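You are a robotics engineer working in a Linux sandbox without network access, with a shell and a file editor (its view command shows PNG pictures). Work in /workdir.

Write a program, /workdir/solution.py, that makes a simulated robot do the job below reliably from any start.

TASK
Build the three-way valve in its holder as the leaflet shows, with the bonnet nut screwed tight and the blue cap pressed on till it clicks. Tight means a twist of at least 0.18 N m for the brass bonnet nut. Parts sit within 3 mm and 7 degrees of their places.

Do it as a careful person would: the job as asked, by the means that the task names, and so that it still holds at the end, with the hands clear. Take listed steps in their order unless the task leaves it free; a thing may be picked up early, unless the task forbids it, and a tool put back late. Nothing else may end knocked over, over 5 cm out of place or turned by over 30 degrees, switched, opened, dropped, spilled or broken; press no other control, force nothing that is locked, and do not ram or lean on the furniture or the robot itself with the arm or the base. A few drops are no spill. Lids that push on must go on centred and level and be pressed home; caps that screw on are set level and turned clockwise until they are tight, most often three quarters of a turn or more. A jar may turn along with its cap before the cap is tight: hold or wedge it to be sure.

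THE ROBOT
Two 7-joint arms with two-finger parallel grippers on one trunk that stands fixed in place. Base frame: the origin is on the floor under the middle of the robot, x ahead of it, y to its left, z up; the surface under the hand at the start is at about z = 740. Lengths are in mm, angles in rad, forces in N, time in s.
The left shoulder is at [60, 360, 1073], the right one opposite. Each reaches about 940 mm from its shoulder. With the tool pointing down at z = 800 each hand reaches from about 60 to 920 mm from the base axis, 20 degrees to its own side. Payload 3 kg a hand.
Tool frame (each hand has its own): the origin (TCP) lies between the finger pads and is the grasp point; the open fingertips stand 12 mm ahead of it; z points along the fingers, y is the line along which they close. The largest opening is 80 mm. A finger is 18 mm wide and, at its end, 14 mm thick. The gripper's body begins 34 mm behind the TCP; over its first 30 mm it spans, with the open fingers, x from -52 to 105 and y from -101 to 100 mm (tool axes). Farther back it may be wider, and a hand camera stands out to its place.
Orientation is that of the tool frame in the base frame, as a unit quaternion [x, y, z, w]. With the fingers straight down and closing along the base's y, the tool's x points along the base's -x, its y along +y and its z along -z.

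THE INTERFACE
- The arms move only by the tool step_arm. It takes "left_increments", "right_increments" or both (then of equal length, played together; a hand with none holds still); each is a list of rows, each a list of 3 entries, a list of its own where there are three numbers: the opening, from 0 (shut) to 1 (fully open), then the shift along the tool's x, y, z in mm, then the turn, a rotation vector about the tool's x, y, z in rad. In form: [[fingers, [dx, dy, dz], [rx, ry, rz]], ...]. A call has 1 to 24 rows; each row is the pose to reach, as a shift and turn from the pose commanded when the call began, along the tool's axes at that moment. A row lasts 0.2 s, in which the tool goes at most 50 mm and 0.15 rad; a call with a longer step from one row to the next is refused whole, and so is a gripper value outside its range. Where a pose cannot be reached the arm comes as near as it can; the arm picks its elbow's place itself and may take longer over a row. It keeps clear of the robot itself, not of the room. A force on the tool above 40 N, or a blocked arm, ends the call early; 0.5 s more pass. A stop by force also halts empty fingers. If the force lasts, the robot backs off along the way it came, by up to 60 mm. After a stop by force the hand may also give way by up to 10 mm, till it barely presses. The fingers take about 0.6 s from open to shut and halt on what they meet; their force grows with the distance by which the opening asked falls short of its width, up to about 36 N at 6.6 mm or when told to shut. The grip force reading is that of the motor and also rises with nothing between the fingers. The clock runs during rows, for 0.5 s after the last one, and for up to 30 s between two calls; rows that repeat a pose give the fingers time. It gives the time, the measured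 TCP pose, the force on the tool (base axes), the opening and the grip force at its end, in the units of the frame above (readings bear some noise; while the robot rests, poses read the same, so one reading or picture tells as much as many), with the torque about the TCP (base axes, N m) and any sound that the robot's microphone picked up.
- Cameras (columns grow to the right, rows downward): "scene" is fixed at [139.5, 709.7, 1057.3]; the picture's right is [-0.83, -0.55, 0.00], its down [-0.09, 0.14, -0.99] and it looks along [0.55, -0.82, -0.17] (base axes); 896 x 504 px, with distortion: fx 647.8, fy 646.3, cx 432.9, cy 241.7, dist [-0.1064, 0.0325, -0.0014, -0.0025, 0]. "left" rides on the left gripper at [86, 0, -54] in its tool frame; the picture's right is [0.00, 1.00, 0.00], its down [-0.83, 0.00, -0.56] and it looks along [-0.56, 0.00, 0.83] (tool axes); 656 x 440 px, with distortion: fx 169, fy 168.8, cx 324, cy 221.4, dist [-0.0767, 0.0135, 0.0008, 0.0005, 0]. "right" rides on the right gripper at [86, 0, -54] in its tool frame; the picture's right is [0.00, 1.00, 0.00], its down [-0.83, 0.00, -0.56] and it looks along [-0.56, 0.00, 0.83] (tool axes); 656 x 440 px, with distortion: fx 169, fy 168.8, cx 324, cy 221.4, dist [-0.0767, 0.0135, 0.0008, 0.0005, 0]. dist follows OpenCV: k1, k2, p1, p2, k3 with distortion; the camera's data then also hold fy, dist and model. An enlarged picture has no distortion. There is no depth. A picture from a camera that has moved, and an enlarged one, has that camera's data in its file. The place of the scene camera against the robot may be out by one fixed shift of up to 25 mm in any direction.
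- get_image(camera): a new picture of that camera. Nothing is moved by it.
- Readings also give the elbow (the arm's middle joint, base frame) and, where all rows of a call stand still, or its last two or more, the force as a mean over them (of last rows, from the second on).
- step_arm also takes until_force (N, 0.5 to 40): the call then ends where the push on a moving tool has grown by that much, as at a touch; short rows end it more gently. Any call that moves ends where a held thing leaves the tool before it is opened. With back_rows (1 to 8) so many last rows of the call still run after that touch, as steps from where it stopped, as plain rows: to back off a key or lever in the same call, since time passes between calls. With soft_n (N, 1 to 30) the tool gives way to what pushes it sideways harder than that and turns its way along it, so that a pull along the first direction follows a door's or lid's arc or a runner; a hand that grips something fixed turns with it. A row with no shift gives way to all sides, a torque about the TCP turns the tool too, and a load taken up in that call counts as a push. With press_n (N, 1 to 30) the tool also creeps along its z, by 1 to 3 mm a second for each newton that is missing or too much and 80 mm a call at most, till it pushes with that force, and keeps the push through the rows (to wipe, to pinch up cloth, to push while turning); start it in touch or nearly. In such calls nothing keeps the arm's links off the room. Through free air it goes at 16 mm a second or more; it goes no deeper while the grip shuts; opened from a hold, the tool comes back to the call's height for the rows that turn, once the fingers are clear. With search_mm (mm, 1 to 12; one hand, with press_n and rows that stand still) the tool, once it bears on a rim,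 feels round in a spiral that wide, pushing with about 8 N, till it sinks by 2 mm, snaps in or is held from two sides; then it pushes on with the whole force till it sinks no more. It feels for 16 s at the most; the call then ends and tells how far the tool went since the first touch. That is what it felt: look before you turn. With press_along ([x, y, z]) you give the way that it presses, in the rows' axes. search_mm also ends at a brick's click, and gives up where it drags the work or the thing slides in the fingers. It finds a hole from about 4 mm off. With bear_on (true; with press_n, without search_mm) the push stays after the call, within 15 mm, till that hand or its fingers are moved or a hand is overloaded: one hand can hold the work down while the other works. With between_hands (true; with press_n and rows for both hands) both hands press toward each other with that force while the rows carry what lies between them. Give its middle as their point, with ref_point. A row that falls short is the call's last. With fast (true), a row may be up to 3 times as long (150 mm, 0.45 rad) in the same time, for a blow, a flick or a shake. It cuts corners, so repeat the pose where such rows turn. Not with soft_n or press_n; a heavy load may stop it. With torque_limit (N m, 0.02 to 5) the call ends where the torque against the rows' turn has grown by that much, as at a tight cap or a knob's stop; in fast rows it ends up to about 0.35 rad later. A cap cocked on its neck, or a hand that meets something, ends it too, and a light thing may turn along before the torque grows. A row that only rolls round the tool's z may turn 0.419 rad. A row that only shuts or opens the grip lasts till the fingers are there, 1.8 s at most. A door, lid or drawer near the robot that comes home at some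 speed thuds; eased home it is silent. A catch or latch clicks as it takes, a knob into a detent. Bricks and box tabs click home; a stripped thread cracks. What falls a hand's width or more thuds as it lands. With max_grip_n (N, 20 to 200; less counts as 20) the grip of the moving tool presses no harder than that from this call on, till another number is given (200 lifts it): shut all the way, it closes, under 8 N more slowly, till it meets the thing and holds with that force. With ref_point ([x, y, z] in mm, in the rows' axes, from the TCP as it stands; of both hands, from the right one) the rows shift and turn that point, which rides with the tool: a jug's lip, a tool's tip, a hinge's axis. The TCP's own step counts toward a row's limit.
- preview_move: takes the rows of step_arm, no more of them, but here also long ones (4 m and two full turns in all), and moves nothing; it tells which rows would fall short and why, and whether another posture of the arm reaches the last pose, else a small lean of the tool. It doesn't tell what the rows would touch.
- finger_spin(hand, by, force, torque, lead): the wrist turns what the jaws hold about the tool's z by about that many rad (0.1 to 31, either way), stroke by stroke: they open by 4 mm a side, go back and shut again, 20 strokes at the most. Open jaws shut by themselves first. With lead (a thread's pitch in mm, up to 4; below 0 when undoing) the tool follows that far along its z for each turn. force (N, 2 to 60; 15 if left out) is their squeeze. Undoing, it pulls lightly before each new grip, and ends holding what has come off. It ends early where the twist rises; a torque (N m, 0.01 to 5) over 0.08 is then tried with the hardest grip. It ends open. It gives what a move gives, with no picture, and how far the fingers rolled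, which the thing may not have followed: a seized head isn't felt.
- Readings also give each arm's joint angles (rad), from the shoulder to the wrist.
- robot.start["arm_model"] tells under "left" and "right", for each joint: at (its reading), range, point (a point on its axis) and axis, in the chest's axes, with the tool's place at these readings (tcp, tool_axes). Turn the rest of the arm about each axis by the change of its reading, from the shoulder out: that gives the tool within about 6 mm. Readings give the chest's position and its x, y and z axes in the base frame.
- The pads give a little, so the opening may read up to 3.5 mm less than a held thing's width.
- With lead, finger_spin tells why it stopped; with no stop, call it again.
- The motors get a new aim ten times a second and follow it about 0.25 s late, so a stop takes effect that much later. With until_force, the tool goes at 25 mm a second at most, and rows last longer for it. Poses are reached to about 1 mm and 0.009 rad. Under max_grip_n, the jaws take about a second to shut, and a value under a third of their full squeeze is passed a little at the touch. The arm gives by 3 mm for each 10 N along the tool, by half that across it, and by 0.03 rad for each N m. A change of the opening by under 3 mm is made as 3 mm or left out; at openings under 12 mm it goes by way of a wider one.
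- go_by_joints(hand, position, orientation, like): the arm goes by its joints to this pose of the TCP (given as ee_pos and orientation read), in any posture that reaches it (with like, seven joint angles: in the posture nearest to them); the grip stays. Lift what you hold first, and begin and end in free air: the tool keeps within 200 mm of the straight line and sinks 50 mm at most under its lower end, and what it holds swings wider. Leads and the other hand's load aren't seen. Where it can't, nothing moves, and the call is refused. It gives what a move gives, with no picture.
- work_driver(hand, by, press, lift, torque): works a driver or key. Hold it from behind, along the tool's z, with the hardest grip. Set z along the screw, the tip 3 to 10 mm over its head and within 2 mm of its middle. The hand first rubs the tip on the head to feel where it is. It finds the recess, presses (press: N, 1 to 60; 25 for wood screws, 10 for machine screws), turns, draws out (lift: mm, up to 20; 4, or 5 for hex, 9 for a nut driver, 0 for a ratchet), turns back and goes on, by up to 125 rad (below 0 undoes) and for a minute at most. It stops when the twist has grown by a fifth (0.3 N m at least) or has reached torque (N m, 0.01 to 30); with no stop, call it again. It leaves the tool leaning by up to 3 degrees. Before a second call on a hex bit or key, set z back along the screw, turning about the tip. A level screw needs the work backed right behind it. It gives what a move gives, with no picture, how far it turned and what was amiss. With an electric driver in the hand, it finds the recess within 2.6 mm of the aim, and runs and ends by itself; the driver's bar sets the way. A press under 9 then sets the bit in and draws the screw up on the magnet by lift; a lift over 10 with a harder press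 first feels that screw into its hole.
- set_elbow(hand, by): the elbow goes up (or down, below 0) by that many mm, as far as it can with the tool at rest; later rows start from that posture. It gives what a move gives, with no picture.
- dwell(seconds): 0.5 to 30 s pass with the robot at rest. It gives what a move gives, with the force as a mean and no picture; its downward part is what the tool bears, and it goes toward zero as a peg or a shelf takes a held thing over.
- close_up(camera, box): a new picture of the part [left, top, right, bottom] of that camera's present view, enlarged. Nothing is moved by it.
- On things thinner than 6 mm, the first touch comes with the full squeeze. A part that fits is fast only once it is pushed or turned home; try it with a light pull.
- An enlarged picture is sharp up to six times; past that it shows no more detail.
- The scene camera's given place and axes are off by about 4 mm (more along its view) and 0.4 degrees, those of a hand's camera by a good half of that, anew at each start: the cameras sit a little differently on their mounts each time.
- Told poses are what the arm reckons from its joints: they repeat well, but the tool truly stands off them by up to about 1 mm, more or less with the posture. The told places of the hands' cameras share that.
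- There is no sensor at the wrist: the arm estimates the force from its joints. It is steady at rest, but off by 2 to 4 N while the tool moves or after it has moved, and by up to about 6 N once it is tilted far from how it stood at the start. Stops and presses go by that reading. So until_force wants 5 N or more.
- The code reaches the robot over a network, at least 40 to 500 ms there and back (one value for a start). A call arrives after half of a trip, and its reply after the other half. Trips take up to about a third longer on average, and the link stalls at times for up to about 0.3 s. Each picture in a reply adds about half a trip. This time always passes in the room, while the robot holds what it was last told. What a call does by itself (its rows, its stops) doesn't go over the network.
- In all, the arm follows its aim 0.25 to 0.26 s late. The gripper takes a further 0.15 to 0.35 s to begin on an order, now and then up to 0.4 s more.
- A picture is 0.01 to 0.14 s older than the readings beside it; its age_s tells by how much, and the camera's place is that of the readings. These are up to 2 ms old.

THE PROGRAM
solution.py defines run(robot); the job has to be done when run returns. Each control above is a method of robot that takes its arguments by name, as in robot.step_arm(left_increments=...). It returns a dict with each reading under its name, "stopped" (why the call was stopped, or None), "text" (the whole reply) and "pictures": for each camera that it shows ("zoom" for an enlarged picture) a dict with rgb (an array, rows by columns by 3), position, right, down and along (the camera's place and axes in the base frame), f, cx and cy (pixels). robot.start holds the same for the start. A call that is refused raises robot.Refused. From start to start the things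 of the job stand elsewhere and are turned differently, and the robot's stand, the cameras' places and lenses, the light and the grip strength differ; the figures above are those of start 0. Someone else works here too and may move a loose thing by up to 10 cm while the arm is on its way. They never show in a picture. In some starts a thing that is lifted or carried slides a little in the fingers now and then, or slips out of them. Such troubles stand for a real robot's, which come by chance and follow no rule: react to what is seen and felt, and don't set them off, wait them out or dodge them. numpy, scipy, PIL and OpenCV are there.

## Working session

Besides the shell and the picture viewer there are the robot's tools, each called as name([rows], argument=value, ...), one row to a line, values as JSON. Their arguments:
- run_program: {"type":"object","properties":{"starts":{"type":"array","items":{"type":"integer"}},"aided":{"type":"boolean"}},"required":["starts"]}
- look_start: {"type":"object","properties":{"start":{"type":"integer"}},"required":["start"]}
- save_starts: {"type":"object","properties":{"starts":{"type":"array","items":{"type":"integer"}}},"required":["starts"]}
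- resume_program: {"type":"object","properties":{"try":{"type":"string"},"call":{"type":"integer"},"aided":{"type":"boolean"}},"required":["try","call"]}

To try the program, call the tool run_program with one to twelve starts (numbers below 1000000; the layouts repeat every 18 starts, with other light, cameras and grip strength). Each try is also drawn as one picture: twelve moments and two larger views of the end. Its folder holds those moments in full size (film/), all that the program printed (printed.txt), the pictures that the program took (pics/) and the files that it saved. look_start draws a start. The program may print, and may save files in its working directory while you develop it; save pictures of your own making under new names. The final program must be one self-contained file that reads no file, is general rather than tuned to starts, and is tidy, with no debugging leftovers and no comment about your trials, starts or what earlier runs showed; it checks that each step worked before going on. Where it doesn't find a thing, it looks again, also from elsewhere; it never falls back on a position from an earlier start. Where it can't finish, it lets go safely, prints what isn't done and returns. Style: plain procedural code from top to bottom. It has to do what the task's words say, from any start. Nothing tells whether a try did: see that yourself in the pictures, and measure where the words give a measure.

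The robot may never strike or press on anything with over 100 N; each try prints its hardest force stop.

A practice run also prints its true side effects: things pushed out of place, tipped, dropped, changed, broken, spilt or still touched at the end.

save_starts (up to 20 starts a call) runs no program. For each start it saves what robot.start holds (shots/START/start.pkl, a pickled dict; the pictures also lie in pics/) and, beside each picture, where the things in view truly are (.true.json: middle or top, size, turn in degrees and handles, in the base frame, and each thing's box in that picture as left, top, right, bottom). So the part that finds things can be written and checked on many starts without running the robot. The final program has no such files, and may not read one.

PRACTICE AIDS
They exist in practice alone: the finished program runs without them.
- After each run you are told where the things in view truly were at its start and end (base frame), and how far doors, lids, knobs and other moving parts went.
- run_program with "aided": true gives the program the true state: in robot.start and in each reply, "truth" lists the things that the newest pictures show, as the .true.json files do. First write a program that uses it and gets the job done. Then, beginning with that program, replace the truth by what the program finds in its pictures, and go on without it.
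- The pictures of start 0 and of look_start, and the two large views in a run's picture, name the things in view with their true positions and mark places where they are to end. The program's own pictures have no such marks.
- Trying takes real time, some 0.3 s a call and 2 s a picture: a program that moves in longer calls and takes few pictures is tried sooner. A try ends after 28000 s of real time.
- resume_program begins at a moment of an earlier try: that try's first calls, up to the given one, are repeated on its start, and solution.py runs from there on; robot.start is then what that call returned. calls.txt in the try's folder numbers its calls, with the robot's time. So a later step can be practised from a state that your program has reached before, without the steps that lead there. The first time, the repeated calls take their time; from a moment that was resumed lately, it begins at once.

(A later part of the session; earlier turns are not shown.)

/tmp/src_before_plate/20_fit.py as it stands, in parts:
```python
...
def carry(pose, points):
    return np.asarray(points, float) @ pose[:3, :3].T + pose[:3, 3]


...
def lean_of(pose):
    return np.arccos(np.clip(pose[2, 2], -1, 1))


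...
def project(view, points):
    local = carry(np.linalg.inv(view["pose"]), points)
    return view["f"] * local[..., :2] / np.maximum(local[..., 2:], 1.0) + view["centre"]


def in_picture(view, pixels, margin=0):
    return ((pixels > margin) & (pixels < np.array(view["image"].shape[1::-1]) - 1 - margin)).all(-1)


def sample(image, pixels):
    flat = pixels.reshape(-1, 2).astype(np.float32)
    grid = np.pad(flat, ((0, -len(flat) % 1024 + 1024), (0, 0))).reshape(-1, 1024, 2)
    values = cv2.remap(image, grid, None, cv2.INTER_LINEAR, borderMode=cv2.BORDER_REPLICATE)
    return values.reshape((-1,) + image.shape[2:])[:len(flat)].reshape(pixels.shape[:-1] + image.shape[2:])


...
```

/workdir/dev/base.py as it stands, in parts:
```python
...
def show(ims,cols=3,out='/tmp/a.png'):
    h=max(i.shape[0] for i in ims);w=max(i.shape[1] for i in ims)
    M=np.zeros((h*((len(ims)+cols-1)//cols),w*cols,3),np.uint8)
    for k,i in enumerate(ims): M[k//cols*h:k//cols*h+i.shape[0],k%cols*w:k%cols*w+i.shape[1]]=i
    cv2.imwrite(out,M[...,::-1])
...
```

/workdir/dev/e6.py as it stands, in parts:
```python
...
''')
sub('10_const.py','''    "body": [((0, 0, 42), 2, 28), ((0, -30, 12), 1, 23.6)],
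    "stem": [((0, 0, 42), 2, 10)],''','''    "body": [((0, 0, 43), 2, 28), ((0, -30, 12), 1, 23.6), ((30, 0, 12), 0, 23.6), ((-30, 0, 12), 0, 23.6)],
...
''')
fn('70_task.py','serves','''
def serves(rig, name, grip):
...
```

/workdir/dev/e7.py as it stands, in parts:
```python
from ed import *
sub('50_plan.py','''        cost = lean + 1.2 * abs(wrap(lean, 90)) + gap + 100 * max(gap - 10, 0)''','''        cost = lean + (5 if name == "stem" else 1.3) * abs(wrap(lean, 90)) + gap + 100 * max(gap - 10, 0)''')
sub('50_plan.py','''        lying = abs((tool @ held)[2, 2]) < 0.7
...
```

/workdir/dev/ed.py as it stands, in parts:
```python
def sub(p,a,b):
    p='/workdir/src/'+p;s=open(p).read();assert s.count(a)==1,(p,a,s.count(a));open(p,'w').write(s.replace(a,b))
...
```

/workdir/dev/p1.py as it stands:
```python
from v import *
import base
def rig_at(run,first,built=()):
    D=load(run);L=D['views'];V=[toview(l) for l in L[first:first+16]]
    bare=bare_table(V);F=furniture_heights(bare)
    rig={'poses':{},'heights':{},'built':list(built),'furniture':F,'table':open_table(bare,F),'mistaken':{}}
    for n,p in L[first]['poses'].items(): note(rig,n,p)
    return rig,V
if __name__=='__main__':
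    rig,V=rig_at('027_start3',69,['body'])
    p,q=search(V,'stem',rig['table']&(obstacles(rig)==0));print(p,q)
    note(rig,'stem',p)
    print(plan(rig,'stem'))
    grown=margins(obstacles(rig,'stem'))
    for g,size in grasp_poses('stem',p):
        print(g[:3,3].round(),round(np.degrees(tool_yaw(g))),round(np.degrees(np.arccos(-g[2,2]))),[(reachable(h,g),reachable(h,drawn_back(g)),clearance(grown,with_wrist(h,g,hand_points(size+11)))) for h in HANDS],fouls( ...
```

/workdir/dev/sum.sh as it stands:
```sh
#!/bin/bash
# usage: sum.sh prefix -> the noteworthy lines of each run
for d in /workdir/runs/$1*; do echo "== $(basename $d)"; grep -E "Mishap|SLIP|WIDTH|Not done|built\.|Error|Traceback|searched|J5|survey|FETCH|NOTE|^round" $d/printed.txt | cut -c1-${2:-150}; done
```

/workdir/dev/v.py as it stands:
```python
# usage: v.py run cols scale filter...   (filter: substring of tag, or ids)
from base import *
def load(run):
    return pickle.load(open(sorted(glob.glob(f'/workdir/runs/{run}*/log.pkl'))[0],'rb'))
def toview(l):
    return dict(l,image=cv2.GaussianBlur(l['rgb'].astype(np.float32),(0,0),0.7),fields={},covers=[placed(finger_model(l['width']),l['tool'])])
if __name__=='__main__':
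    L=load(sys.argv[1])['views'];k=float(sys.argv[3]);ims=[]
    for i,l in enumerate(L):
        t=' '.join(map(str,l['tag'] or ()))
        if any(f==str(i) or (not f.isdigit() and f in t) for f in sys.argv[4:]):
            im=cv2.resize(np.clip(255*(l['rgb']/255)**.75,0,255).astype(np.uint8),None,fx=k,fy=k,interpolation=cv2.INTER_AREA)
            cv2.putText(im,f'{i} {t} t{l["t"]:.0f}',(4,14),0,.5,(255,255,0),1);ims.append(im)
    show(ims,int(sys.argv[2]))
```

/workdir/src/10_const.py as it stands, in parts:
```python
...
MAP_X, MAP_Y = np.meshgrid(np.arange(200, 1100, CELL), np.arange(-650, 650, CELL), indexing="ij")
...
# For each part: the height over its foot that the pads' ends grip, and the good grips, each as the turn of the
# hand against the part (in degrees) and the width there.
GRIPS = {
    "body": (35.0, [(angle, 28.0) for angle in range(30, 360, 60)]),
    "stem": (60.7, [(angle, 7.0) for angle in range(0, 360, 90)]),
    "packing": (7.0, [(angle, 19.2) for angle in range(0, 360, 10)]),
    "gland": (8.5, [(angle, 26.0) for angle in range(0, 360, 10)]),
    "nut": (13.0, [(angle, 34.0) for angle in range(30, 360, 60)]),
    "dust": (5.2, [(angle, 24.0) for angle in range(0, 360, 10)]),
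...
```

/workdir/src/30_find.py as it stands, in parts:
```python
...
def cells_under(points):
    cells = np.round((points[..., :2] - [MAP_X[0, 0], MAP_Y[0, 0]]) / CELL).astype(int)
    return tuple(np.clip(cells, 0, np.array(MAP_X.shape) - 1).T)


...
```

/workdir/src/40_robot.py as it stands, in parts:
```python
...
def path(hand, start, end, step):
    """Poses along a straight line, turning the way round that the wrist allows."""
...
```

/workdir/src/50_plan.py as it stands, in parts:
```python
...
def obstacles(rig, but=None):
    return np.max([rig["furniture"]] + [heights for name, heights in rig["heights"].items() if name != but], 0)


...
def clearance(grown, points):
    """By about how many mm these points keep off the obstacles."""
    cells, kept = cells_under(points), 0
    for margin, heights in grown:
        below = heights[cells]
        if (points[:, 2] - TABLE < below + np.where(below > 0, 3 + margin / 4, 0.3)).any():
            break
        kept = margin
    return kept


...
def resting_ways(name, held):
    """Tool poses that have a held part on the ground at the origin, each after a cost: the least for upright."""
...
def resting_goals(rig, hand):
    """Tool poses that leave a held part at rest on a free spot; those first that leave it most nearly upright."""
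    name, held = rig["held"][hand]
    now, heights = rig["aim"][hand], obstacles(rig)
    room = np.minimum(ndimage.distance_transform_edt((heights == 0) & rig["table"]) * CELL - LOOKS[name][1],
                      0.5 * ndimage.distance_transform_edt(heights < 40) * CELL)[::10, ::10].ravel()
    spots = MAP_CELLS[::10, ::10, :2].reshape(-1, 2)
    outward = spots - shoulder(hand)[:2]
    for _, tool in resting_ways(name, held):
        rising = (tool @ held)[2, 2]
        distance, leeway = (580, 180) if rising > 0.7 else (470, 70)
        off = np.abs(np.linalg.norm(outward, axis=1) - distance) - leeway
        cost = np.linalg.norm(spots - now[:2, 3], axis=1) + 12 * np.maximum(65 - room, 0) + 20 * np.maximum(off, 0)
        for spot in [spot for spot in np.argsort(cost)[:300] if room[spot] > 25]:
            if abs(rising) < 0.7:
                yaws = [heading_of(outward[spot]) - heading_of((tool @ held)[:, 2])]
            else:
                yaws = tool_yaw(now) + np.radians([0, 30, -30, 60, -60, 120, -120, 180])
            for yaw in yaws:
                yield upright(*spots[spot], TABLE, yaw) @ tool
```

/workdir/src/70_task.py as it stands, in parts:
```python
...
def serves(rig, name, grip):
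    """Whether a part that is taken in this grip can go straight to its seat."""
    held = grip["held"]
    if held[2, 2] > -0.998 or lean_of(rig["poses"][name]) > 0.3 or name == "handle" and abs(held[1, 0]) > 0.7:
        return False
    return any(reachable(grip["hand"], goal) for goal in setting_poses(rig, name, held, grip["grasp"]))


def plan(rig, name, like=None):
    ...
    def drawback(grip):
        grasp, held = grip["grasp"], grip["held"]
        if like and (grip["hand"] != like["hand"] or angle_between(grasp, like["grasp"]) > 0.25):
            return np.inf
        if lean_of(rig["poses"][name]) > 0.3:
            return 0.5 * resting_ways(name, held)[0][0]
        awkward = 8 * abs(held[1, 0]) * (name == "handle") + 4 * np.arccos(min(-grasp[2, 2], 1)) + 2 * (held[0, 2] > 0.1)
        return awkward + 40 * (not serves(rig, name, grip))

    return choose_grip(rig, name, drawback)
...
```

```bash
cd /workdir; dev/sum.sh 033 170 | grep -v J5
```

```text
== 033_start0
survey packing [766.2 169.6 740.1] yaw 0.0 lean 0.0 0.66
t87 handle right FETCH tilt 34 yaw 18 table [ 897.  -323.5  740.5] yaw 165.0 lean 0.0 0.84
  SLIP stem after 1.7 s moved [ 0.  0. 27.]
Mishap: the stem has slipped out of the hand.
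survey packing [766.  170.6 740.1] yaw 0.0 lean 0.0 0.66
NOTE drop gland at [ 85. -43.   3.]
Mishap: INJECTED drop.
round gland [ 86.4 -43.2   0.4] yaw 89.9 lean 0.0 0.77
Mishap: the nut can't be seen or got at where it was thought to be.
round nut [-124.7   32.5    0.4] yaw 110.7 lean 0.0 0.06
t602 nut right FETCH tilt 20 yaw -30 table [834.5 -95.2 741.2] yaw -0.8 lean 0.0 0.9
NOTE drop nut at [38. 72.  9.]
Mishap: INJECTED drop.
round nut [38.3 73.3  0.6] yaw 89.2 lean 0.0 0.86
Mishap: the nut can't be seen or got at where it was thought to be.
round nut [38.4 73.3  0.4] yaw 89.0 lean 0.0 0.86
Mishap: the nut can't be seen or got at where it was thought to be.
round nut [31.9 74.5 17. ] yaw -89.5 lean 92.3 0.49
survey nut [ 851.8 -238.4  757. ] yaw 79.4 lean 88.6 0.61
t866 nut right FETCH tilt 30 yaw 39 table [ 850.8 -240.5  757. ] yaw 77.4 lean 88.1 0.53
Mishap: the nut can't be seen or got at where it was thought to be.
survey nut [ 851.8 -238.3  757. ] yaw 78.9 lean 88.7 0.6
t934 nut right FETCH tilt 30 yaw 39 table [ 855.4 -216.5  757.2] yaw -88.9 lean 92.6 0.53
Mishap: the nut can't be seen or got at where it was thought to be.
survey nut None 0.44
round nut [29.9 74.2 17.7] yaw -90.1 lean 91.7 0.4
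survey nut None 0.52
round nut [30.1 74.5 17.6] yaw -89.9 lean 92.1 0.44
survey nut None 0.41
Mishap: the nut isn't found.
Not done: the nut could not be put in. Still to go in: nut, dust, handle, cap.
== 033_start12
NOTE drop packing at [-61.  22.  45.]
Mishap: INJECTED drop.
round packing [-63.   24.5  12.2] yaw 90.0 lean 0.0 0.66
t294 packing left FETCH tilt 20 yaw -110 table [573.1  82.2 752.4] yaw 0.0 lean 0.0 0.67
NOTE drop gland at [ 67. -30.  33.]
Mishap: INJECTED drop.
round gland [ 67.1 -29.4  12.8] yaw 90.1 lean 0.0 0.63
NOTE drop nut at [ 50. -72.   3.]
Mishap: INJECTED drop.
round nut [ 49.9 -70.2   0.9] yaw 123.4 lean 0.0 0.79
NOTE drop dust at [84. -1. 21.]
Mishap: INJECTED drop.
round dust [84.1 -2.6  0.9] yaw 90.1 lean 0.0 0.74
t839 dust right FETCH tilt 8 yaw 90 table [545.9 -64.9 740.4] yaw 0.0 lean 0.0 0.96
NOTE drop handle at [ 86. -18.  15.]
Mishap: INJECTED drop.
round handle [ 89.8 -15.7  16.2] yaw -28.3 lean 180.0 0.68
t1029 handle right FETCH tilt 34 yaw 91 table [532.3 -68.  756.4] yaw 116.6 lean 180.0 0.61
Mishap: the handle can't be seen or got at where it was thought to be.
round handle [ 89.9 -16.   16.5] yaw -139.3 lean 180.0 0.71
t1142 handle right FETCH tilt 34 yaw 91 table [531.8 -68.  756.3] yaw 126.9 lean 180.0 0.61
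t1194 handle right FETCH tilt 49 yaw -37 table [ 537.2 -160.5  741.2] yaw 120.6 lean 0.0 0.86
The valve is built.
== 033_start2
NOTE drop packing at [40. 48. 33.]
Mishap: INJECTED drop.
round packing [38.9 49.  12.6] yaw 89.9 lean 0.0 0.73
t271 packing right FETCH tilt 30 yaw -180 table [ 599.1 -120.   752.2] yaw -0.0 lean 0.0 0.63
Mishap: the packing can't be seen or got at where it was thought to be.
round packing [39.6 48.9 12.8] yaw 89.8 lean 0.0 0.7
t311 packing right FETCH tilt 30 yaw -180 table [ 598.6 -120.   752.1] yaw 0.0 lean 0.0 0.71
NOTE drop dust at [84. 39. 15.]
Mishap: INJECTED drop.
round dust [84.4 39.9  1.4] yaw 89.9 lean 0.0 0.79
Mishap: the handle can't be seen or got at where it was thought to be.
round handle False 0
NOTE drop handle at [ 61. -25.  57.]
Mishap: INJECTED drop.
round handle [110.3 -44.7  16.9] yaw 98.8 lean 180.0 0.93
t864 handle right FETCH tilt 49 yaw -82 table [ 505.7 -190.7  755.8] yaw -104.0 lean 180.0 0.82
t896 handle right FETCH tilt 49 yaw -0 table [ 629.  -337.6  740. ] yaw 48.6 lean 0.0 0.02
Mishap: the handle can't be seen or got at where it was thought to be.
survey handle [ 661.1 -313.9  755.5] yaw -118.2 lean 154.2 0.93
t956 handle right FETCH tilt 25 yaw 28 table [ 660.5 -313.2  755.5] yaw -119.7 lean 154.4 0.8
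t988 handle right FETCH tilt 14 yaw -10 table [ 603.9 -351.6  755.9] yaw -93.6 lean 154.0 0.82
t1025 handle right FETCH tilt 40 yaw -10 table [ 631.2 -493.5  755.1] yaw -101.7 lean 153.5 0.78
  SLIP handle after 1.4 s moved [-0. -1. 27.]
Mishap: the handle has slipped out of the hand.
survey handle [ 617.4 -484.1  756. ] yaw 0.0 lean 180.0 0.92
Mishap: the right arm has met something.
Mishap: the right arm has met something.
Mishap: the right arm has met something.
Mishap: the right arm has met something.
Not done: the handle could not be put in. Still to go in: handle, cap.
== 033_start7
NOTE drop packing at [-55.  45.  33.]
Mishap: INJECTED drop.
round packing [-56.   45.2  12.6] yaw 90.0 lean 0.0 0.7
NOTE drop gland at [-48.  41.  33.]
Mishap: INJECTED drop.
round gland [-49.3  42.1  12.1] yaw 90.0 lean 0.0 0.61
t385 gland left FETCH tilt 20 yaw -140 table [641.8 118.7 751.3] yaw -0.0 lean 0.0 0.79
NOTE drop nut at [66. 13. 45.]
Mishap: INJECTED drop.
round nut [67.  13.6 12.3] yaw 141.1 lean 0.0 0.82
t546 nut right FETCH tilt 8 yaw 81 table [614.    3.  753.2] yaw 50.7 lean 0.0 0.85
  searched nut short -0.0 off [ 3.6 -0.7]
NOTE drop dust at [ 62. -35.  51.]
Mishap: INJECTED drop.
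round dust [ 60.7 -37.1  12. ] yaw 90.1 lean 0.0 0.83
t856 dust right FETCH tilt 14 yaw 60 table [565.1   9.1 752.3] yaw -0.0 lean 0.0 0.97
  searched dust short 0.4 off [-0.5 -0. ]
NOTE drop handle at [-86.  33.  21.]
Mishap: INJECTED drop.
round handle [-86.1  31.3   0.4] yaw -105.4 lean 0.0 0.84
t1022 handle left FETCH tilt 14 yaw -106 table [632.5 155.7 740. ] yaw 164.6 lean 0.0 0.91
The valve is built.
```

```bash
cd /workdir && awk '/^t864/,0' runs/033_start2/printed.txt | grep -v '^    ' | cut -c1-260 | head -80; grep -n "t7[0-9][0-9] handle" runs/033_start2/printed.txt
```

```text
t864 handle right FETCH tilt 49 yaw -82 table [ 505.7 -190.7  755.8] yaw -104.0 lean 180.0 0.82
  J5 right [0.014, 0.44, 0.059, 2.335, 1.201, 0.915, 0.469] [509.0, -220.1, 800.9]
  elbow [0.014, 0.44, 0.059, 2.335, 1.201, 0.915, 0.469] [-0.6 -1.  -0.8] ['right hand out of reach, approached as far as the arm can: row 1']
  J5 right [0.033, 0.569, 0.098, 2.281, 1.285, 0.852, 0.393] [506.0, -197.4, 755.3]
  J5 right [0.033, 0.567, 0.098, 2.281, 1.285, 0.852, 0.393] [506.0, -197.5, 755.3]
  J5 right [0.035, 0.487, 0.094, 2.32, 1.257, 0.871, 0.445] [506.2, -197.3, 783.9]
  held handle [4.2 0.  4.4] same [ 4.  -0.1  4.4] 0.32 slid [ 1.6 -0.2  7.2] [ 0.8  0.7 -1.2] 0.59
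  put down handle tool [ 611. -330.  776.] yaw 3 tilt 24 part [ 612.4 -330.4  769.3] yaw 159.7 lean 107.6
  elbow [0.061, 0.49, -0.017, 2.429, -0.042, -0.201, 0.045] [-0.3 -1.2 -1.1] ['right hand out of reach, approached as far as the arm can: row 1']
  t887 r {'until_force': 5} [610.4, -330.8, 776.5] F [-1.6, 0.1, 0.9] w 20.8 ['stopped in row 17 (right hand): touch']
  rests [(0.03, 180), (0.03, 154), (0.03, 91), (0.02, 0)]
t896 handle right FETCH tilt 49 yaw -0 table [ 629.  -337.6  740. ] yaw 48.6 lean 0.0 0.02
Mishap: the handle can't be seen or got at where it was thought to be.
survey handle [ 661.1 -313.9  755.5] yaw -118.2 lean 154.2 0.93
  rests [(0.8, 154)]
t956 handle right FETCH tilt 25 yaw 28 table [ 660.5 -313.2  755.5] yaw -119.7 lean 154.4 0.8
  elbow [-0.323, 0.578, 0.442, 2.267, 0.574, -0.063, -1.061] [-0.1 -0.7  0.4] ['right hand out of reach, approached as far as the arm can: row 1']
  held handle [-2.9 -1.9  4.3] same [-2.6 -2.3  4.4] 0.75 slid [-1.3 -2.1  3.2] [-0.1  1.1  3.4] 0.7
  put down handle tool [ 598. -354.  762.] yaw 58 tilt 38 part [ 602.7 -351.6  760.5] yaw -152.4 lean 156.7
  J5 right [-1.082, 0.831, 0.941, 2.379, 0.281, 0.054, -1.669] [597.9, -354.5, 791.3]
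  elbow [-0.529, 0.539, 0.482, 2.257, 1.3, 0.375, -2.377] [-0.3  0.1  0.9] ['right hand out of reach, approached as far as the arm can: row 1']
  J5 right [-0.506, 0.628, 0.461, 2.21, 1.356, 0.349, -2.461] [598.3, -354.5, 759.9]
  t978 r {'until_force': 5} [598.3, -354.5, 759.9] F [-2.1, -0.4, 0.0] w 23.2 ['stopped in row 19 (right hand): touch']
  J5 right [-0.508, 0.627, 0.461, 2.211, 1.358, 0.349, -2.464] [597.4, -354.8, 760.2]
  J5 right [-0.503, 0.463, 0.454, 2.286, 1.274, 0.414, -2.311] [597.0, -354.4, 815.0]
  rests [(0.82, 154)]
t988 handle right FETCH tilt 14 yaw -10 table [ 603.9 -351.6  755.9] yaw -93.6 lean 154.0 0.82
  held handle [-2.9 -0.   3.8] same [-3.5  0.1  3.8] 0.56 slid [-2.1  0.1  2.6] [ 0.1  1.  -1.5] 0.67
  put down handle tool [ 616. -489.  759.] yaw 165 tilt 10 part [ 613.9 -488.6  755.7] yaw 76.6 lean 129.0
  t1012 r {'until_force': 5} [615.3, -489.0, 758.2] F [-1.7, 0.4, 0.2] w 55.9 ['stopped in row 18 (right hand): touch']
  rests [(0.78, 153)]
t1025 handle right FETCH tilt 40 yaw -10 table [ 631.2 -493.5  755.1] yaw -101.7 lean 153.5 0.78
  elbow [-0.084, 1.038, -0.237, 1.15, 0.188, 1.677, -0.077] [-0.  -0.7 -0.5] ['right hand out of reach, approached as far as the arm can: row 1']
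  SLIP handle after 1.4 s moved [-0. -1. 27.]
  t1038 r  [633.9, -494.9, 783.1] F [-0.9, 2.2, 1.2] w 0.0 ['stopped in row 2 (right hand): the held thing left the tool']
Mishap: the handle has slipped out of the hand.
  posture right (380, -410, 1000) [0.161, -0.663, -0.339, 2.857, -0.255, 0.934, 0.049]
survey handle [ 617.4 -484.1  756. ] yaw 0.0 lean 180.0 0.92
  posture left (380, 430, 1000) [-0.021, -0.621, -0.206, 2.843, -0.155, 0.915, -0.098]
  t1085 r  [617.5, -568.3, 853.3] F [-3.5, 1.1, 2.9] w 79.9 ['the right wrist leant on something, up to 70 N', 'hardest press of base, trunk or arm so far: 33 N', 'stops so far: 1', 'stopped in row 16 (right hand): the arm was blocked']
Mishap: the right arm has met something.
  t1088 r  [620.3, -566.4, 849.6] F [-2.0, 3.0, 1.8] w 79.9 ['the right wrist leant on something, up to 63 N', 'hardest press of base, trunk or arm so far: 54 N', 'stops so far: 2', 'stopped in row 3 (right hand): the arm was blocked (hand on something outside
Mishap: the right arm has met something.
  t1091 r  [622.5, -566.2, 845.7] F [-3.4, 2.2, 2.2] w 79.9 ['the right wrist leant on something, up to 46 N', 'hardest press of base, trunk or arm so far: 54 N', 'stops so far: 3', 'stopped in row 3 (right hand): the arm was blocked (hand on something outside
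Mishap: the right arm has met something.
  t1096 r  [639.0, -301.8, 1000.6] F [-0.7, 2.3, 0.8] w 79.9 ['the right wrist leant on something, up to 9 N', 'hardest press of base, trunk or arm so far: 54 N', 'stops so far: 3']
Mishap: the right arm has met something.
Not done: the handle could not be put in. Still to go in: handle, cap.
=                                                                                                                                                                                                                                                                   
103:t706 handle right direct tilt 0 yaw -68 table [ 516.5 -228.5  740. ] yaw 174.8 lean 0.0 0.02
111:t787 handle right direct tilt 0 yaw -67 table [ 471.3 -207.4  740.3] yaw 123.9 lean 0.0 0.85
```

View /workdir/runs/033_start2/film.png

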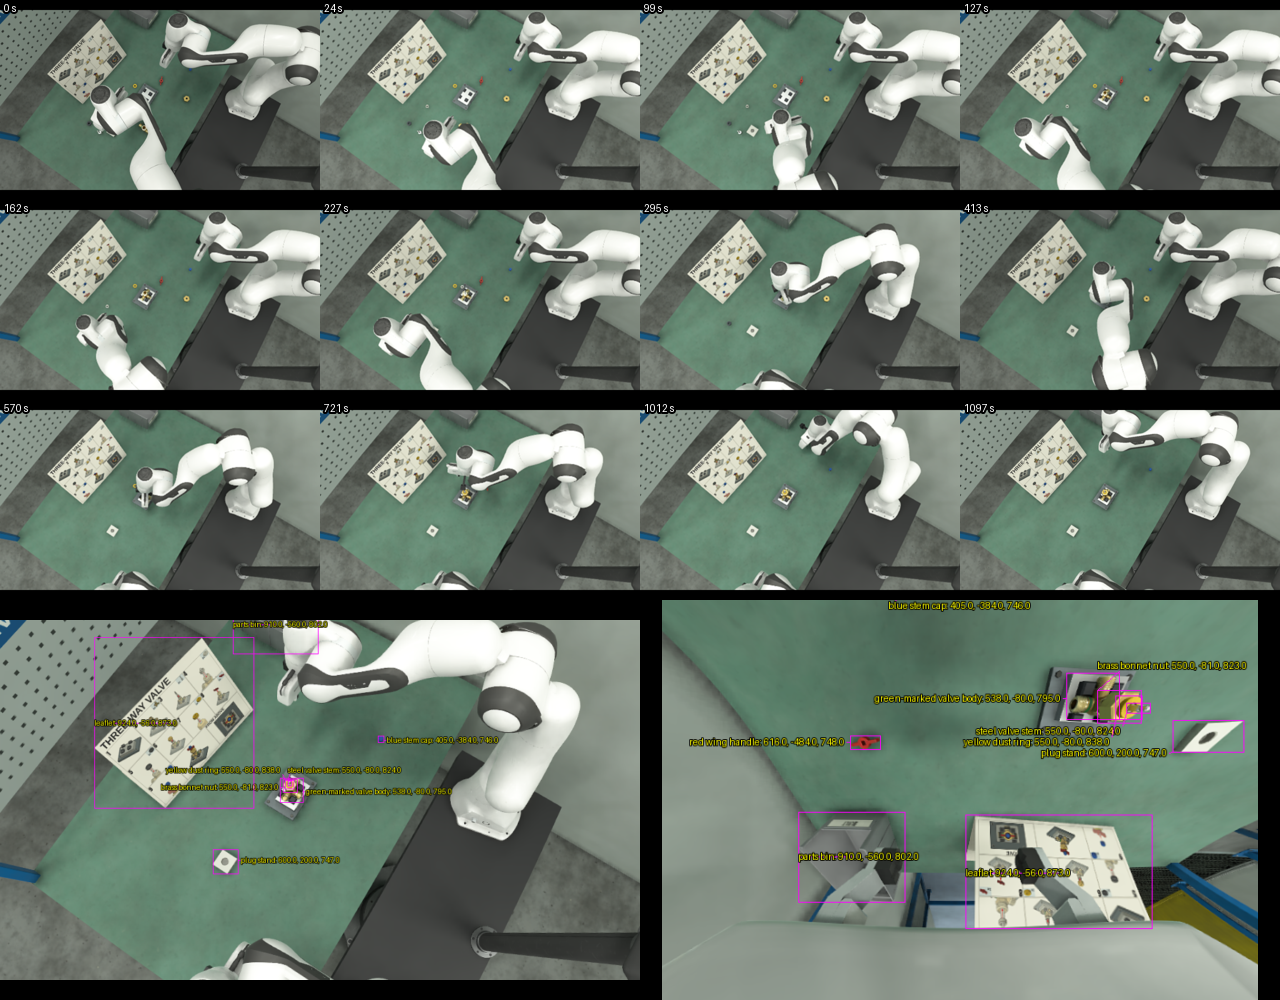

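```bash
cd /workdir/dev && cat > w4.py <<'EOF'
from p1 import *
ims=[]
for run in sys.argv[1:]:
    D=load(run);L=D['views']
    first=[i for i,l in enumerate(L) if l['tool'][2,3]>1020][0]
    V=[toview(l) for l in L[first:first+16]]
    X,Y=np.meshgrid(np.arange(100,1200,4.),np.arange(-1000,1000,4.),indexing='ij');C=np.dstack([X,Y,0*X+740])
    im=np.zeros(X.shape+(3,));best=np.zeros(X.shape)
    for v in V:
        px=project(v,C);ok=in_picture(v,px)&(carry(np.linalg.inv(v['pose']),C)[...,2]>10);w=ok/np.linalg.norm(C-v['pose'][:3,3],axis=-1)
        s=sample(v['image'],px);m=w>best;im[m]=s[m];best[m]=w[m]
    im=np.clip(im*1.3,0,255).astype(np.uint8)
    F=D['rig']['furniture'][cells_under(C.reshape(-1,3))].reshape(X.shape)
    im[(F>0)&((np.indices(X.shape).sum(0))%6==0)]=[255,0,0]
    for y in(-650,650): im[:,int((y+1000)/4)]=[255,255,0]
    im=np.ascontiguousarray(im[::-1,::-1]);cv2.putText(im,run,(4,14),0,.5,(255,255,0),1);ims.append(im)
show(ims,3)
EOF
OMP_NUM_THREADS=1 python3 w4.py 033_start2 033_start0 033_start7 033_start12 030_start30 030_start31 030_start32 030_start33 030_start34 030_start35 031_start37 031_start39 031_start40 031_start41 023_start24
```

```text
(no output)
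```

View /tmp/a.png

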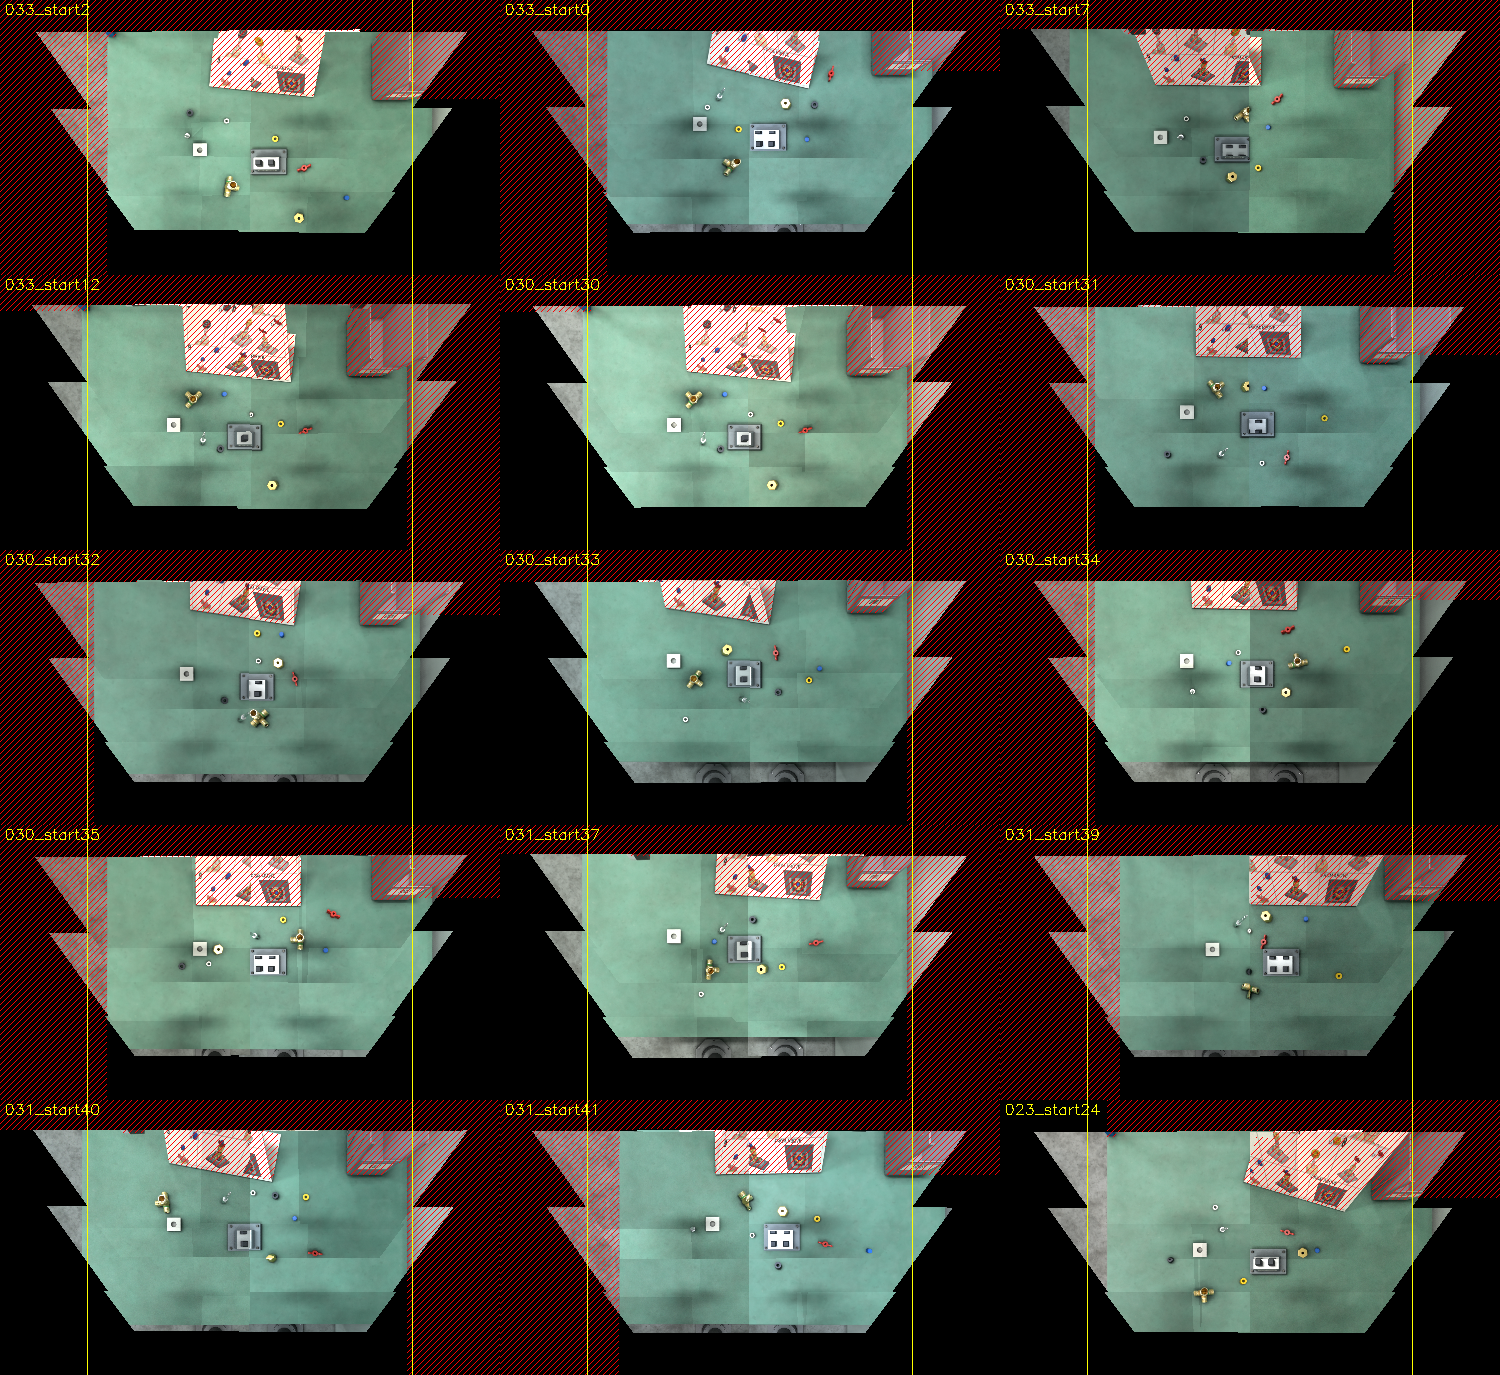

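```bash
cd /workdir && python3 - <<'EOF'
import sys; sys.path.insert(0,'dev')
from ed import *
sub('50_plan.py','''    """By about how many mm these points keep off the obstacles."""
    cells, kept = cells_under(points), 0
    for margin, heights in grown:
''','''    """By about how many mm these points keep off the obstacles. Beside the map there may be a wall."""
    cells, kept = cells_under(points), 0
    for margin, heights in grown if np.abs(points[:, 1]).max() < MAP_Y.max() else []:
''')
sub('50_plan.py','''            if abs(rising) < 0.7:''','''            if -0.95 < rising < 0.7:''')
sub('10_const.py','''"nut": (13.0, [(angle, 34.0) for angle in range(30, 360, 60)]),''','''"nut": (13.0, [(angle, 34.0 if angle % 60 else 38.5) for angle in range(30, 361, 30)]),''')
sub('10_const.py','''# hand against the part (in degrees) and the width there.''','''# hand against the part (in degrees) and the width there. Those as wide as the first serve for putting it in.''')
sub('70_task.py','''    if held[2, 2] > -0.998 or lean_of(rig["poses"][name]) > 0.3 or name == "handle" and abs(held[1, 0]) > 0.7:''','''    if held[2, 2] > -0.998 or lean_of(rig["poses"][name]) > 0.3 or grip["size"] != GRIPS[name][1][0][1]:''')
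sub('70_task.py','''        if lean_of(rig["poses"][name]) > 0.3:
            return 0.5 * resting_ways(name, held)[0][0]
        awkward = 8 * abs(held[1, 0]) * (name == "handle") + 4 * np.arccos(min(-grasp[2, 2], 1)) + 2 * (held[0, 2] > 0.1)
''','''        if lean_of(rig["poses"][name]) > 0.3:
            return 0.5 * resting_ways(name, held)[0][0]
        awkward = 8 * abs(held[1, 0]) * (name == "handle") + 5 * (grip["size"] != GRIPS[name][1][0][1])
        awkward += 4 * np.arccos(min(-grasp[2, 2], 1)) + 2 * (held[0, 2] > 0.1)
''')
EOF
dev/mk.sh
```

```text
(no output)
```

run_program(starts=[42,43,44,45,46,47,48,49,50,51,52,53])

```text
start 42: the simulator could not run this start; take another

start 43: the simulator could not run this start; take another

start 44: the simulator could not run this start; take another

start 45: the simulator could not run this start; take another

start 46: the simulator could not run this start; take another

start 47: the program ran to its end; ended at 778 s after 304 calls; force stops 0; side effects: none; picture: runs/034_start47/film.png
truly, at the start (base frame, mm): green-marked valve body middle [730.0, 168.0, 765.0], turned -22.0 degrees; steel valve stem middle [528.0, 138.0, 778.0], turned 20.0 degrees; white packing ring middle [424.0, 37.0, 744.0], turned 121.0 degrees; black steel gland middle [693.0, -35.0, 746.0], turned 146.0 degrees; yellow dust ring middle [744.0, 24.0, 744.0], turned 169.0 degrees; red wing handle middle [629.0, -183.0, 748.0], turned -64.0 degrees; brass bonnet nut middle [462.0, -313.0, 751.0], turned 124.0 degrees; blue stem cap middle [430.0, -93.0, 746.0], turned -163.0 degrees; plug stand middle [600.0, 250.0, 747.0], turned -90.0 degrees
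truly, at the end (base frame, mm): green-marked valve body middle [538.0, -31.0, 795.0], turned -91.0 degrees; steel valve stem middle [550.0, -31.0, 824.0], turned -92.0 degrees; white packing ring middle [550.0, -31.0, 814.0], turned 129.0 degrees; black steel gland middle [550.0, -31.0, 824.0], turned 144.0 degrees; yellow dust ring middle [550.0, -31.0, 838.0], turned 166.0 degrees; red wing handle middle [550.0, -31.0, 850.0], turned 90.0 degrees; brass bonnet nut middle [550.0, -31.0, 823.0], turned 93.0 degrees; blue stem cap middle [550.0, -31.0, 861.0], turned -113.0 degrees; plug stand middle [600.0, 250.0, 747.0], turned -90.0 degrees
                                                                                                                                                                                                                                                                                                                                                                                                                                                                                                                                                                                                                                                                                                                                                                                                                                                                                                                                                                                                                                                                                                                                                                                                                                                                                                                                                                                                                                                                                                                                                                                                                                                                                                                                                                                                                 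                                                                                                                                                                                                                                                                                                                                                                                                                                                                                                                                                                                                                                                                                                                                                                                 =

start 48: the simulator could not run this start; take another

start 49: the simulator could not run this start; take another

start 50: the simulator could not run this start; take another

start 51: the simulator could not run this start; take another

start 52: the program ran to its end; ended at 1201 s after 451 calls; force stops 0; side effects: none; picture: runs/034_start52/film.png
truly, at the start (base frame, mm): green-marked valve body middle [751.0, -192.0, 765.0], turned 103.0 degrees; steel valve stem middle [634.0, 228.0, 778.0], turned 117.0 degrees; white packing ring middle [785.0, 49.0, 744.0], turned -151.0 degrees; black steel gland middle [553.0, -58.0, 746.0], turned -62.0 degrees; yellow dust ring middle [798.0, -385.0, 744.0], turned 18.0 degrees; red wing handle middle [872.0, -155.0, 748.0], turned 115.0 degrees; brass bonnet nut middle [630.0, -150.0, 751.0], turned 147.0 degrees; blue stem cap middle [743.0, 85.0, 746.0], turned 100.0 degrees; plug stand middle [750.0, 250.0, 747.0], turned -90.0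 degrees
truly, at the end (base frame, mm): green-marked valve body middle [688.0, -31.0, 795.0], turned -91.0 degrees; steel valve stem middle [700.0, -31.0, 824.0], turned -91.0 degrees; white packing ring middle [700.0, -31.0, 814.0], turned -160.0 degrees; black steel gland middle [700.0, -31.0, 824.0], turned -10.0 degrees; yellow dust ring middle [700.0, -31.0, 838.0], turned 17.0 degrees; red wing handle middle [700.0, -31.0, 850.0], turned -91.0 degrees; brass bonnet nut middle [700.0, -31.0, 823.0], turned 123.0 degrees; blue stem cap middle [700.0, -31.0, 861.0], turned 100.0 degrees
                                                                                                                                                                                                                                                                                                                                                                                                                                                                                                                                                                                                                                                                                                                                                                                                                                                                                                                                                                                                                                                                                                                                                                                                                                                                                                                                                                                                                                                                                                                                                                                                                                                                                                                                                                                                                                                                      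                                                                                                                                                                                                                                                                                                                                                                                                                                                                                                                                                                                                                                                                                                                            =

start 53: the simulator could not run this start; take another
```

```bash
cd /workdir; ls -la runs | tail -16; ls runs/034_*; df -h /workdir /tmp; free -m; du -sh runs; dev/sum.sh 034 170 | grep -v J5
```

```text
drwxr-xr-x   4 agent agent 4096 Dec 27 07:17 033_start0
drwxr-xr-x   4 agent agent 4096 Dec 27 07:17 033_start12
drwxr-xr-x   4 agent agent 4096 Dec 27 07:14 033_start2
drwxr-xr-x   4 agent agent 4096 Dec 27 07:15 033_start7
drwxr-xr-x   4 agent agent 4096 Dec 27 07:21 034_start42
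drwxr-xr-x   4 agent agent 4096 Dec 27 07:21 034_start43
drwxr-xr-x   4 agent agent 4096 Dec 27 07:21 034_start44
drwxr-xr-x   4 agent agent 4096 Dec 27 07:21 034_start45
drwxr-xr-x   4 agent agent 4096 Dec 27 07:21 034_start46
drwxr-xr-x   4 agent agent 4096 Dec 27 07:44 034_start47
drwxr-xr-x   4 agent agent 4096 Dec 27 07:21 034_start48
drwxr-xr-x   4 agent agent 4096 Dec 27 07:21 034_start49
drwxr-xr-x   4 agent agent 4096 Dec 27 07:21 034_start50
drwxr-xr-x   4 agent agent 4096 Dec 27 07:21 034_start51
drwxr-xr-x   4 agent agent 4096 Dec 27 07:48 034_start52
drwxr-xr-x   4 agent agent 4096 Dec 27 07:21 034_start53
runs/034_start42:
pics
printed.txt
solution.py

runs/034_start43:
pics
printed.txt
solution.py

runs/034_start44:
pics
printed.txt
solution.py

runs/034_start45:
pics
printed.txt
solution.py

runs/034_start46:
pics
printed.txt
solution.py

runs/034_start47:
calls.txt
film
film.png
log.pkl
pics
printed.txt
solution.py

runs/034_start48:
pics
printed.txt
solution.py

runs/034_start49:
pics
printed.txt
solution.py

runs/034_start50:
pics
printed.txt
solution.py

runs/034_start51:
pics
printed.txt
solution.py

runs/034_start52:
calls.txt
film
film.png
log.pkl
pics
printed.txt
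solution.py

runs/034_start53:
pics
printed.txt
solution.py
Filesystem      Size  Used Avail Use% Mounted on
/dev/vda        252G   12G   70G  14% /
/dev/vda        252G   12G   70G  14% /
               total        used        free      shared  buff/cache   available
Mem:            3984         378        3339          13         501        3606
Swap:              0           0           0
9.8G	runs
== 034_start42
== 034_start43
== 034_start44
== 034_start45
== 034_start46
== 034_start47
  SLIP nut after 4.4 s moved [ 81. 145.  30.]
Mishap: the nut has slipped out of the hand.
round nut False 0
  searched nut short 3.3 off [-0.9  1.7]
  searched handle short 0.3 off [ 0.1 -0.5]
The valve is built.
== 034_start48
== 034_start49
== 034_start50
== 034_start51
== 034_start52
t98 packing left FETCH tilt 14 yaw -10 table [785.   48.  740.7] yaw 0.0 lean 0.0 0.85
t152 packing left FETCH tilt 14 yaw -10 table [785.3  47.7 740.4] yaw 0.0 lean 0.0 0.86
t206 handle right FETCH tilt 25 yaw -32 table [ 872.9 -155.6  741. ] yaw 114.2 lean 0.0 0.88
  SLIP gland after 2.7 s moved [ 5. -1. 28.]
Mishap: the gland has slipped out of the hand.
round gland [-47.1  39.7  25.6] yaw 90.1 lean 89.4 0.2
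t601 gland left FETCH tilt 49 yaw -110 table [544.  -22.  752.2] yaw -90.0 lean 180.0 0.74
t639 gland left FETCH tilt 49 yaw -10 table [559.5  84.3 753. ] yaw 156.1 lean 89.7 0.06
Mishap: the gland can't be seen or got at where it was thought to be.
round gland [ 50.2 -51.7  25.4] yaw 89.8 lean 90.7 0.26
  searched nut short 1.9 off [-1.7 -0.5]
  SLIP dust after 3.0 s moved [-11.  54.  29.]
Mishap: the dust has slipped out of the hand.
The valve is built.
== 034_start53
```

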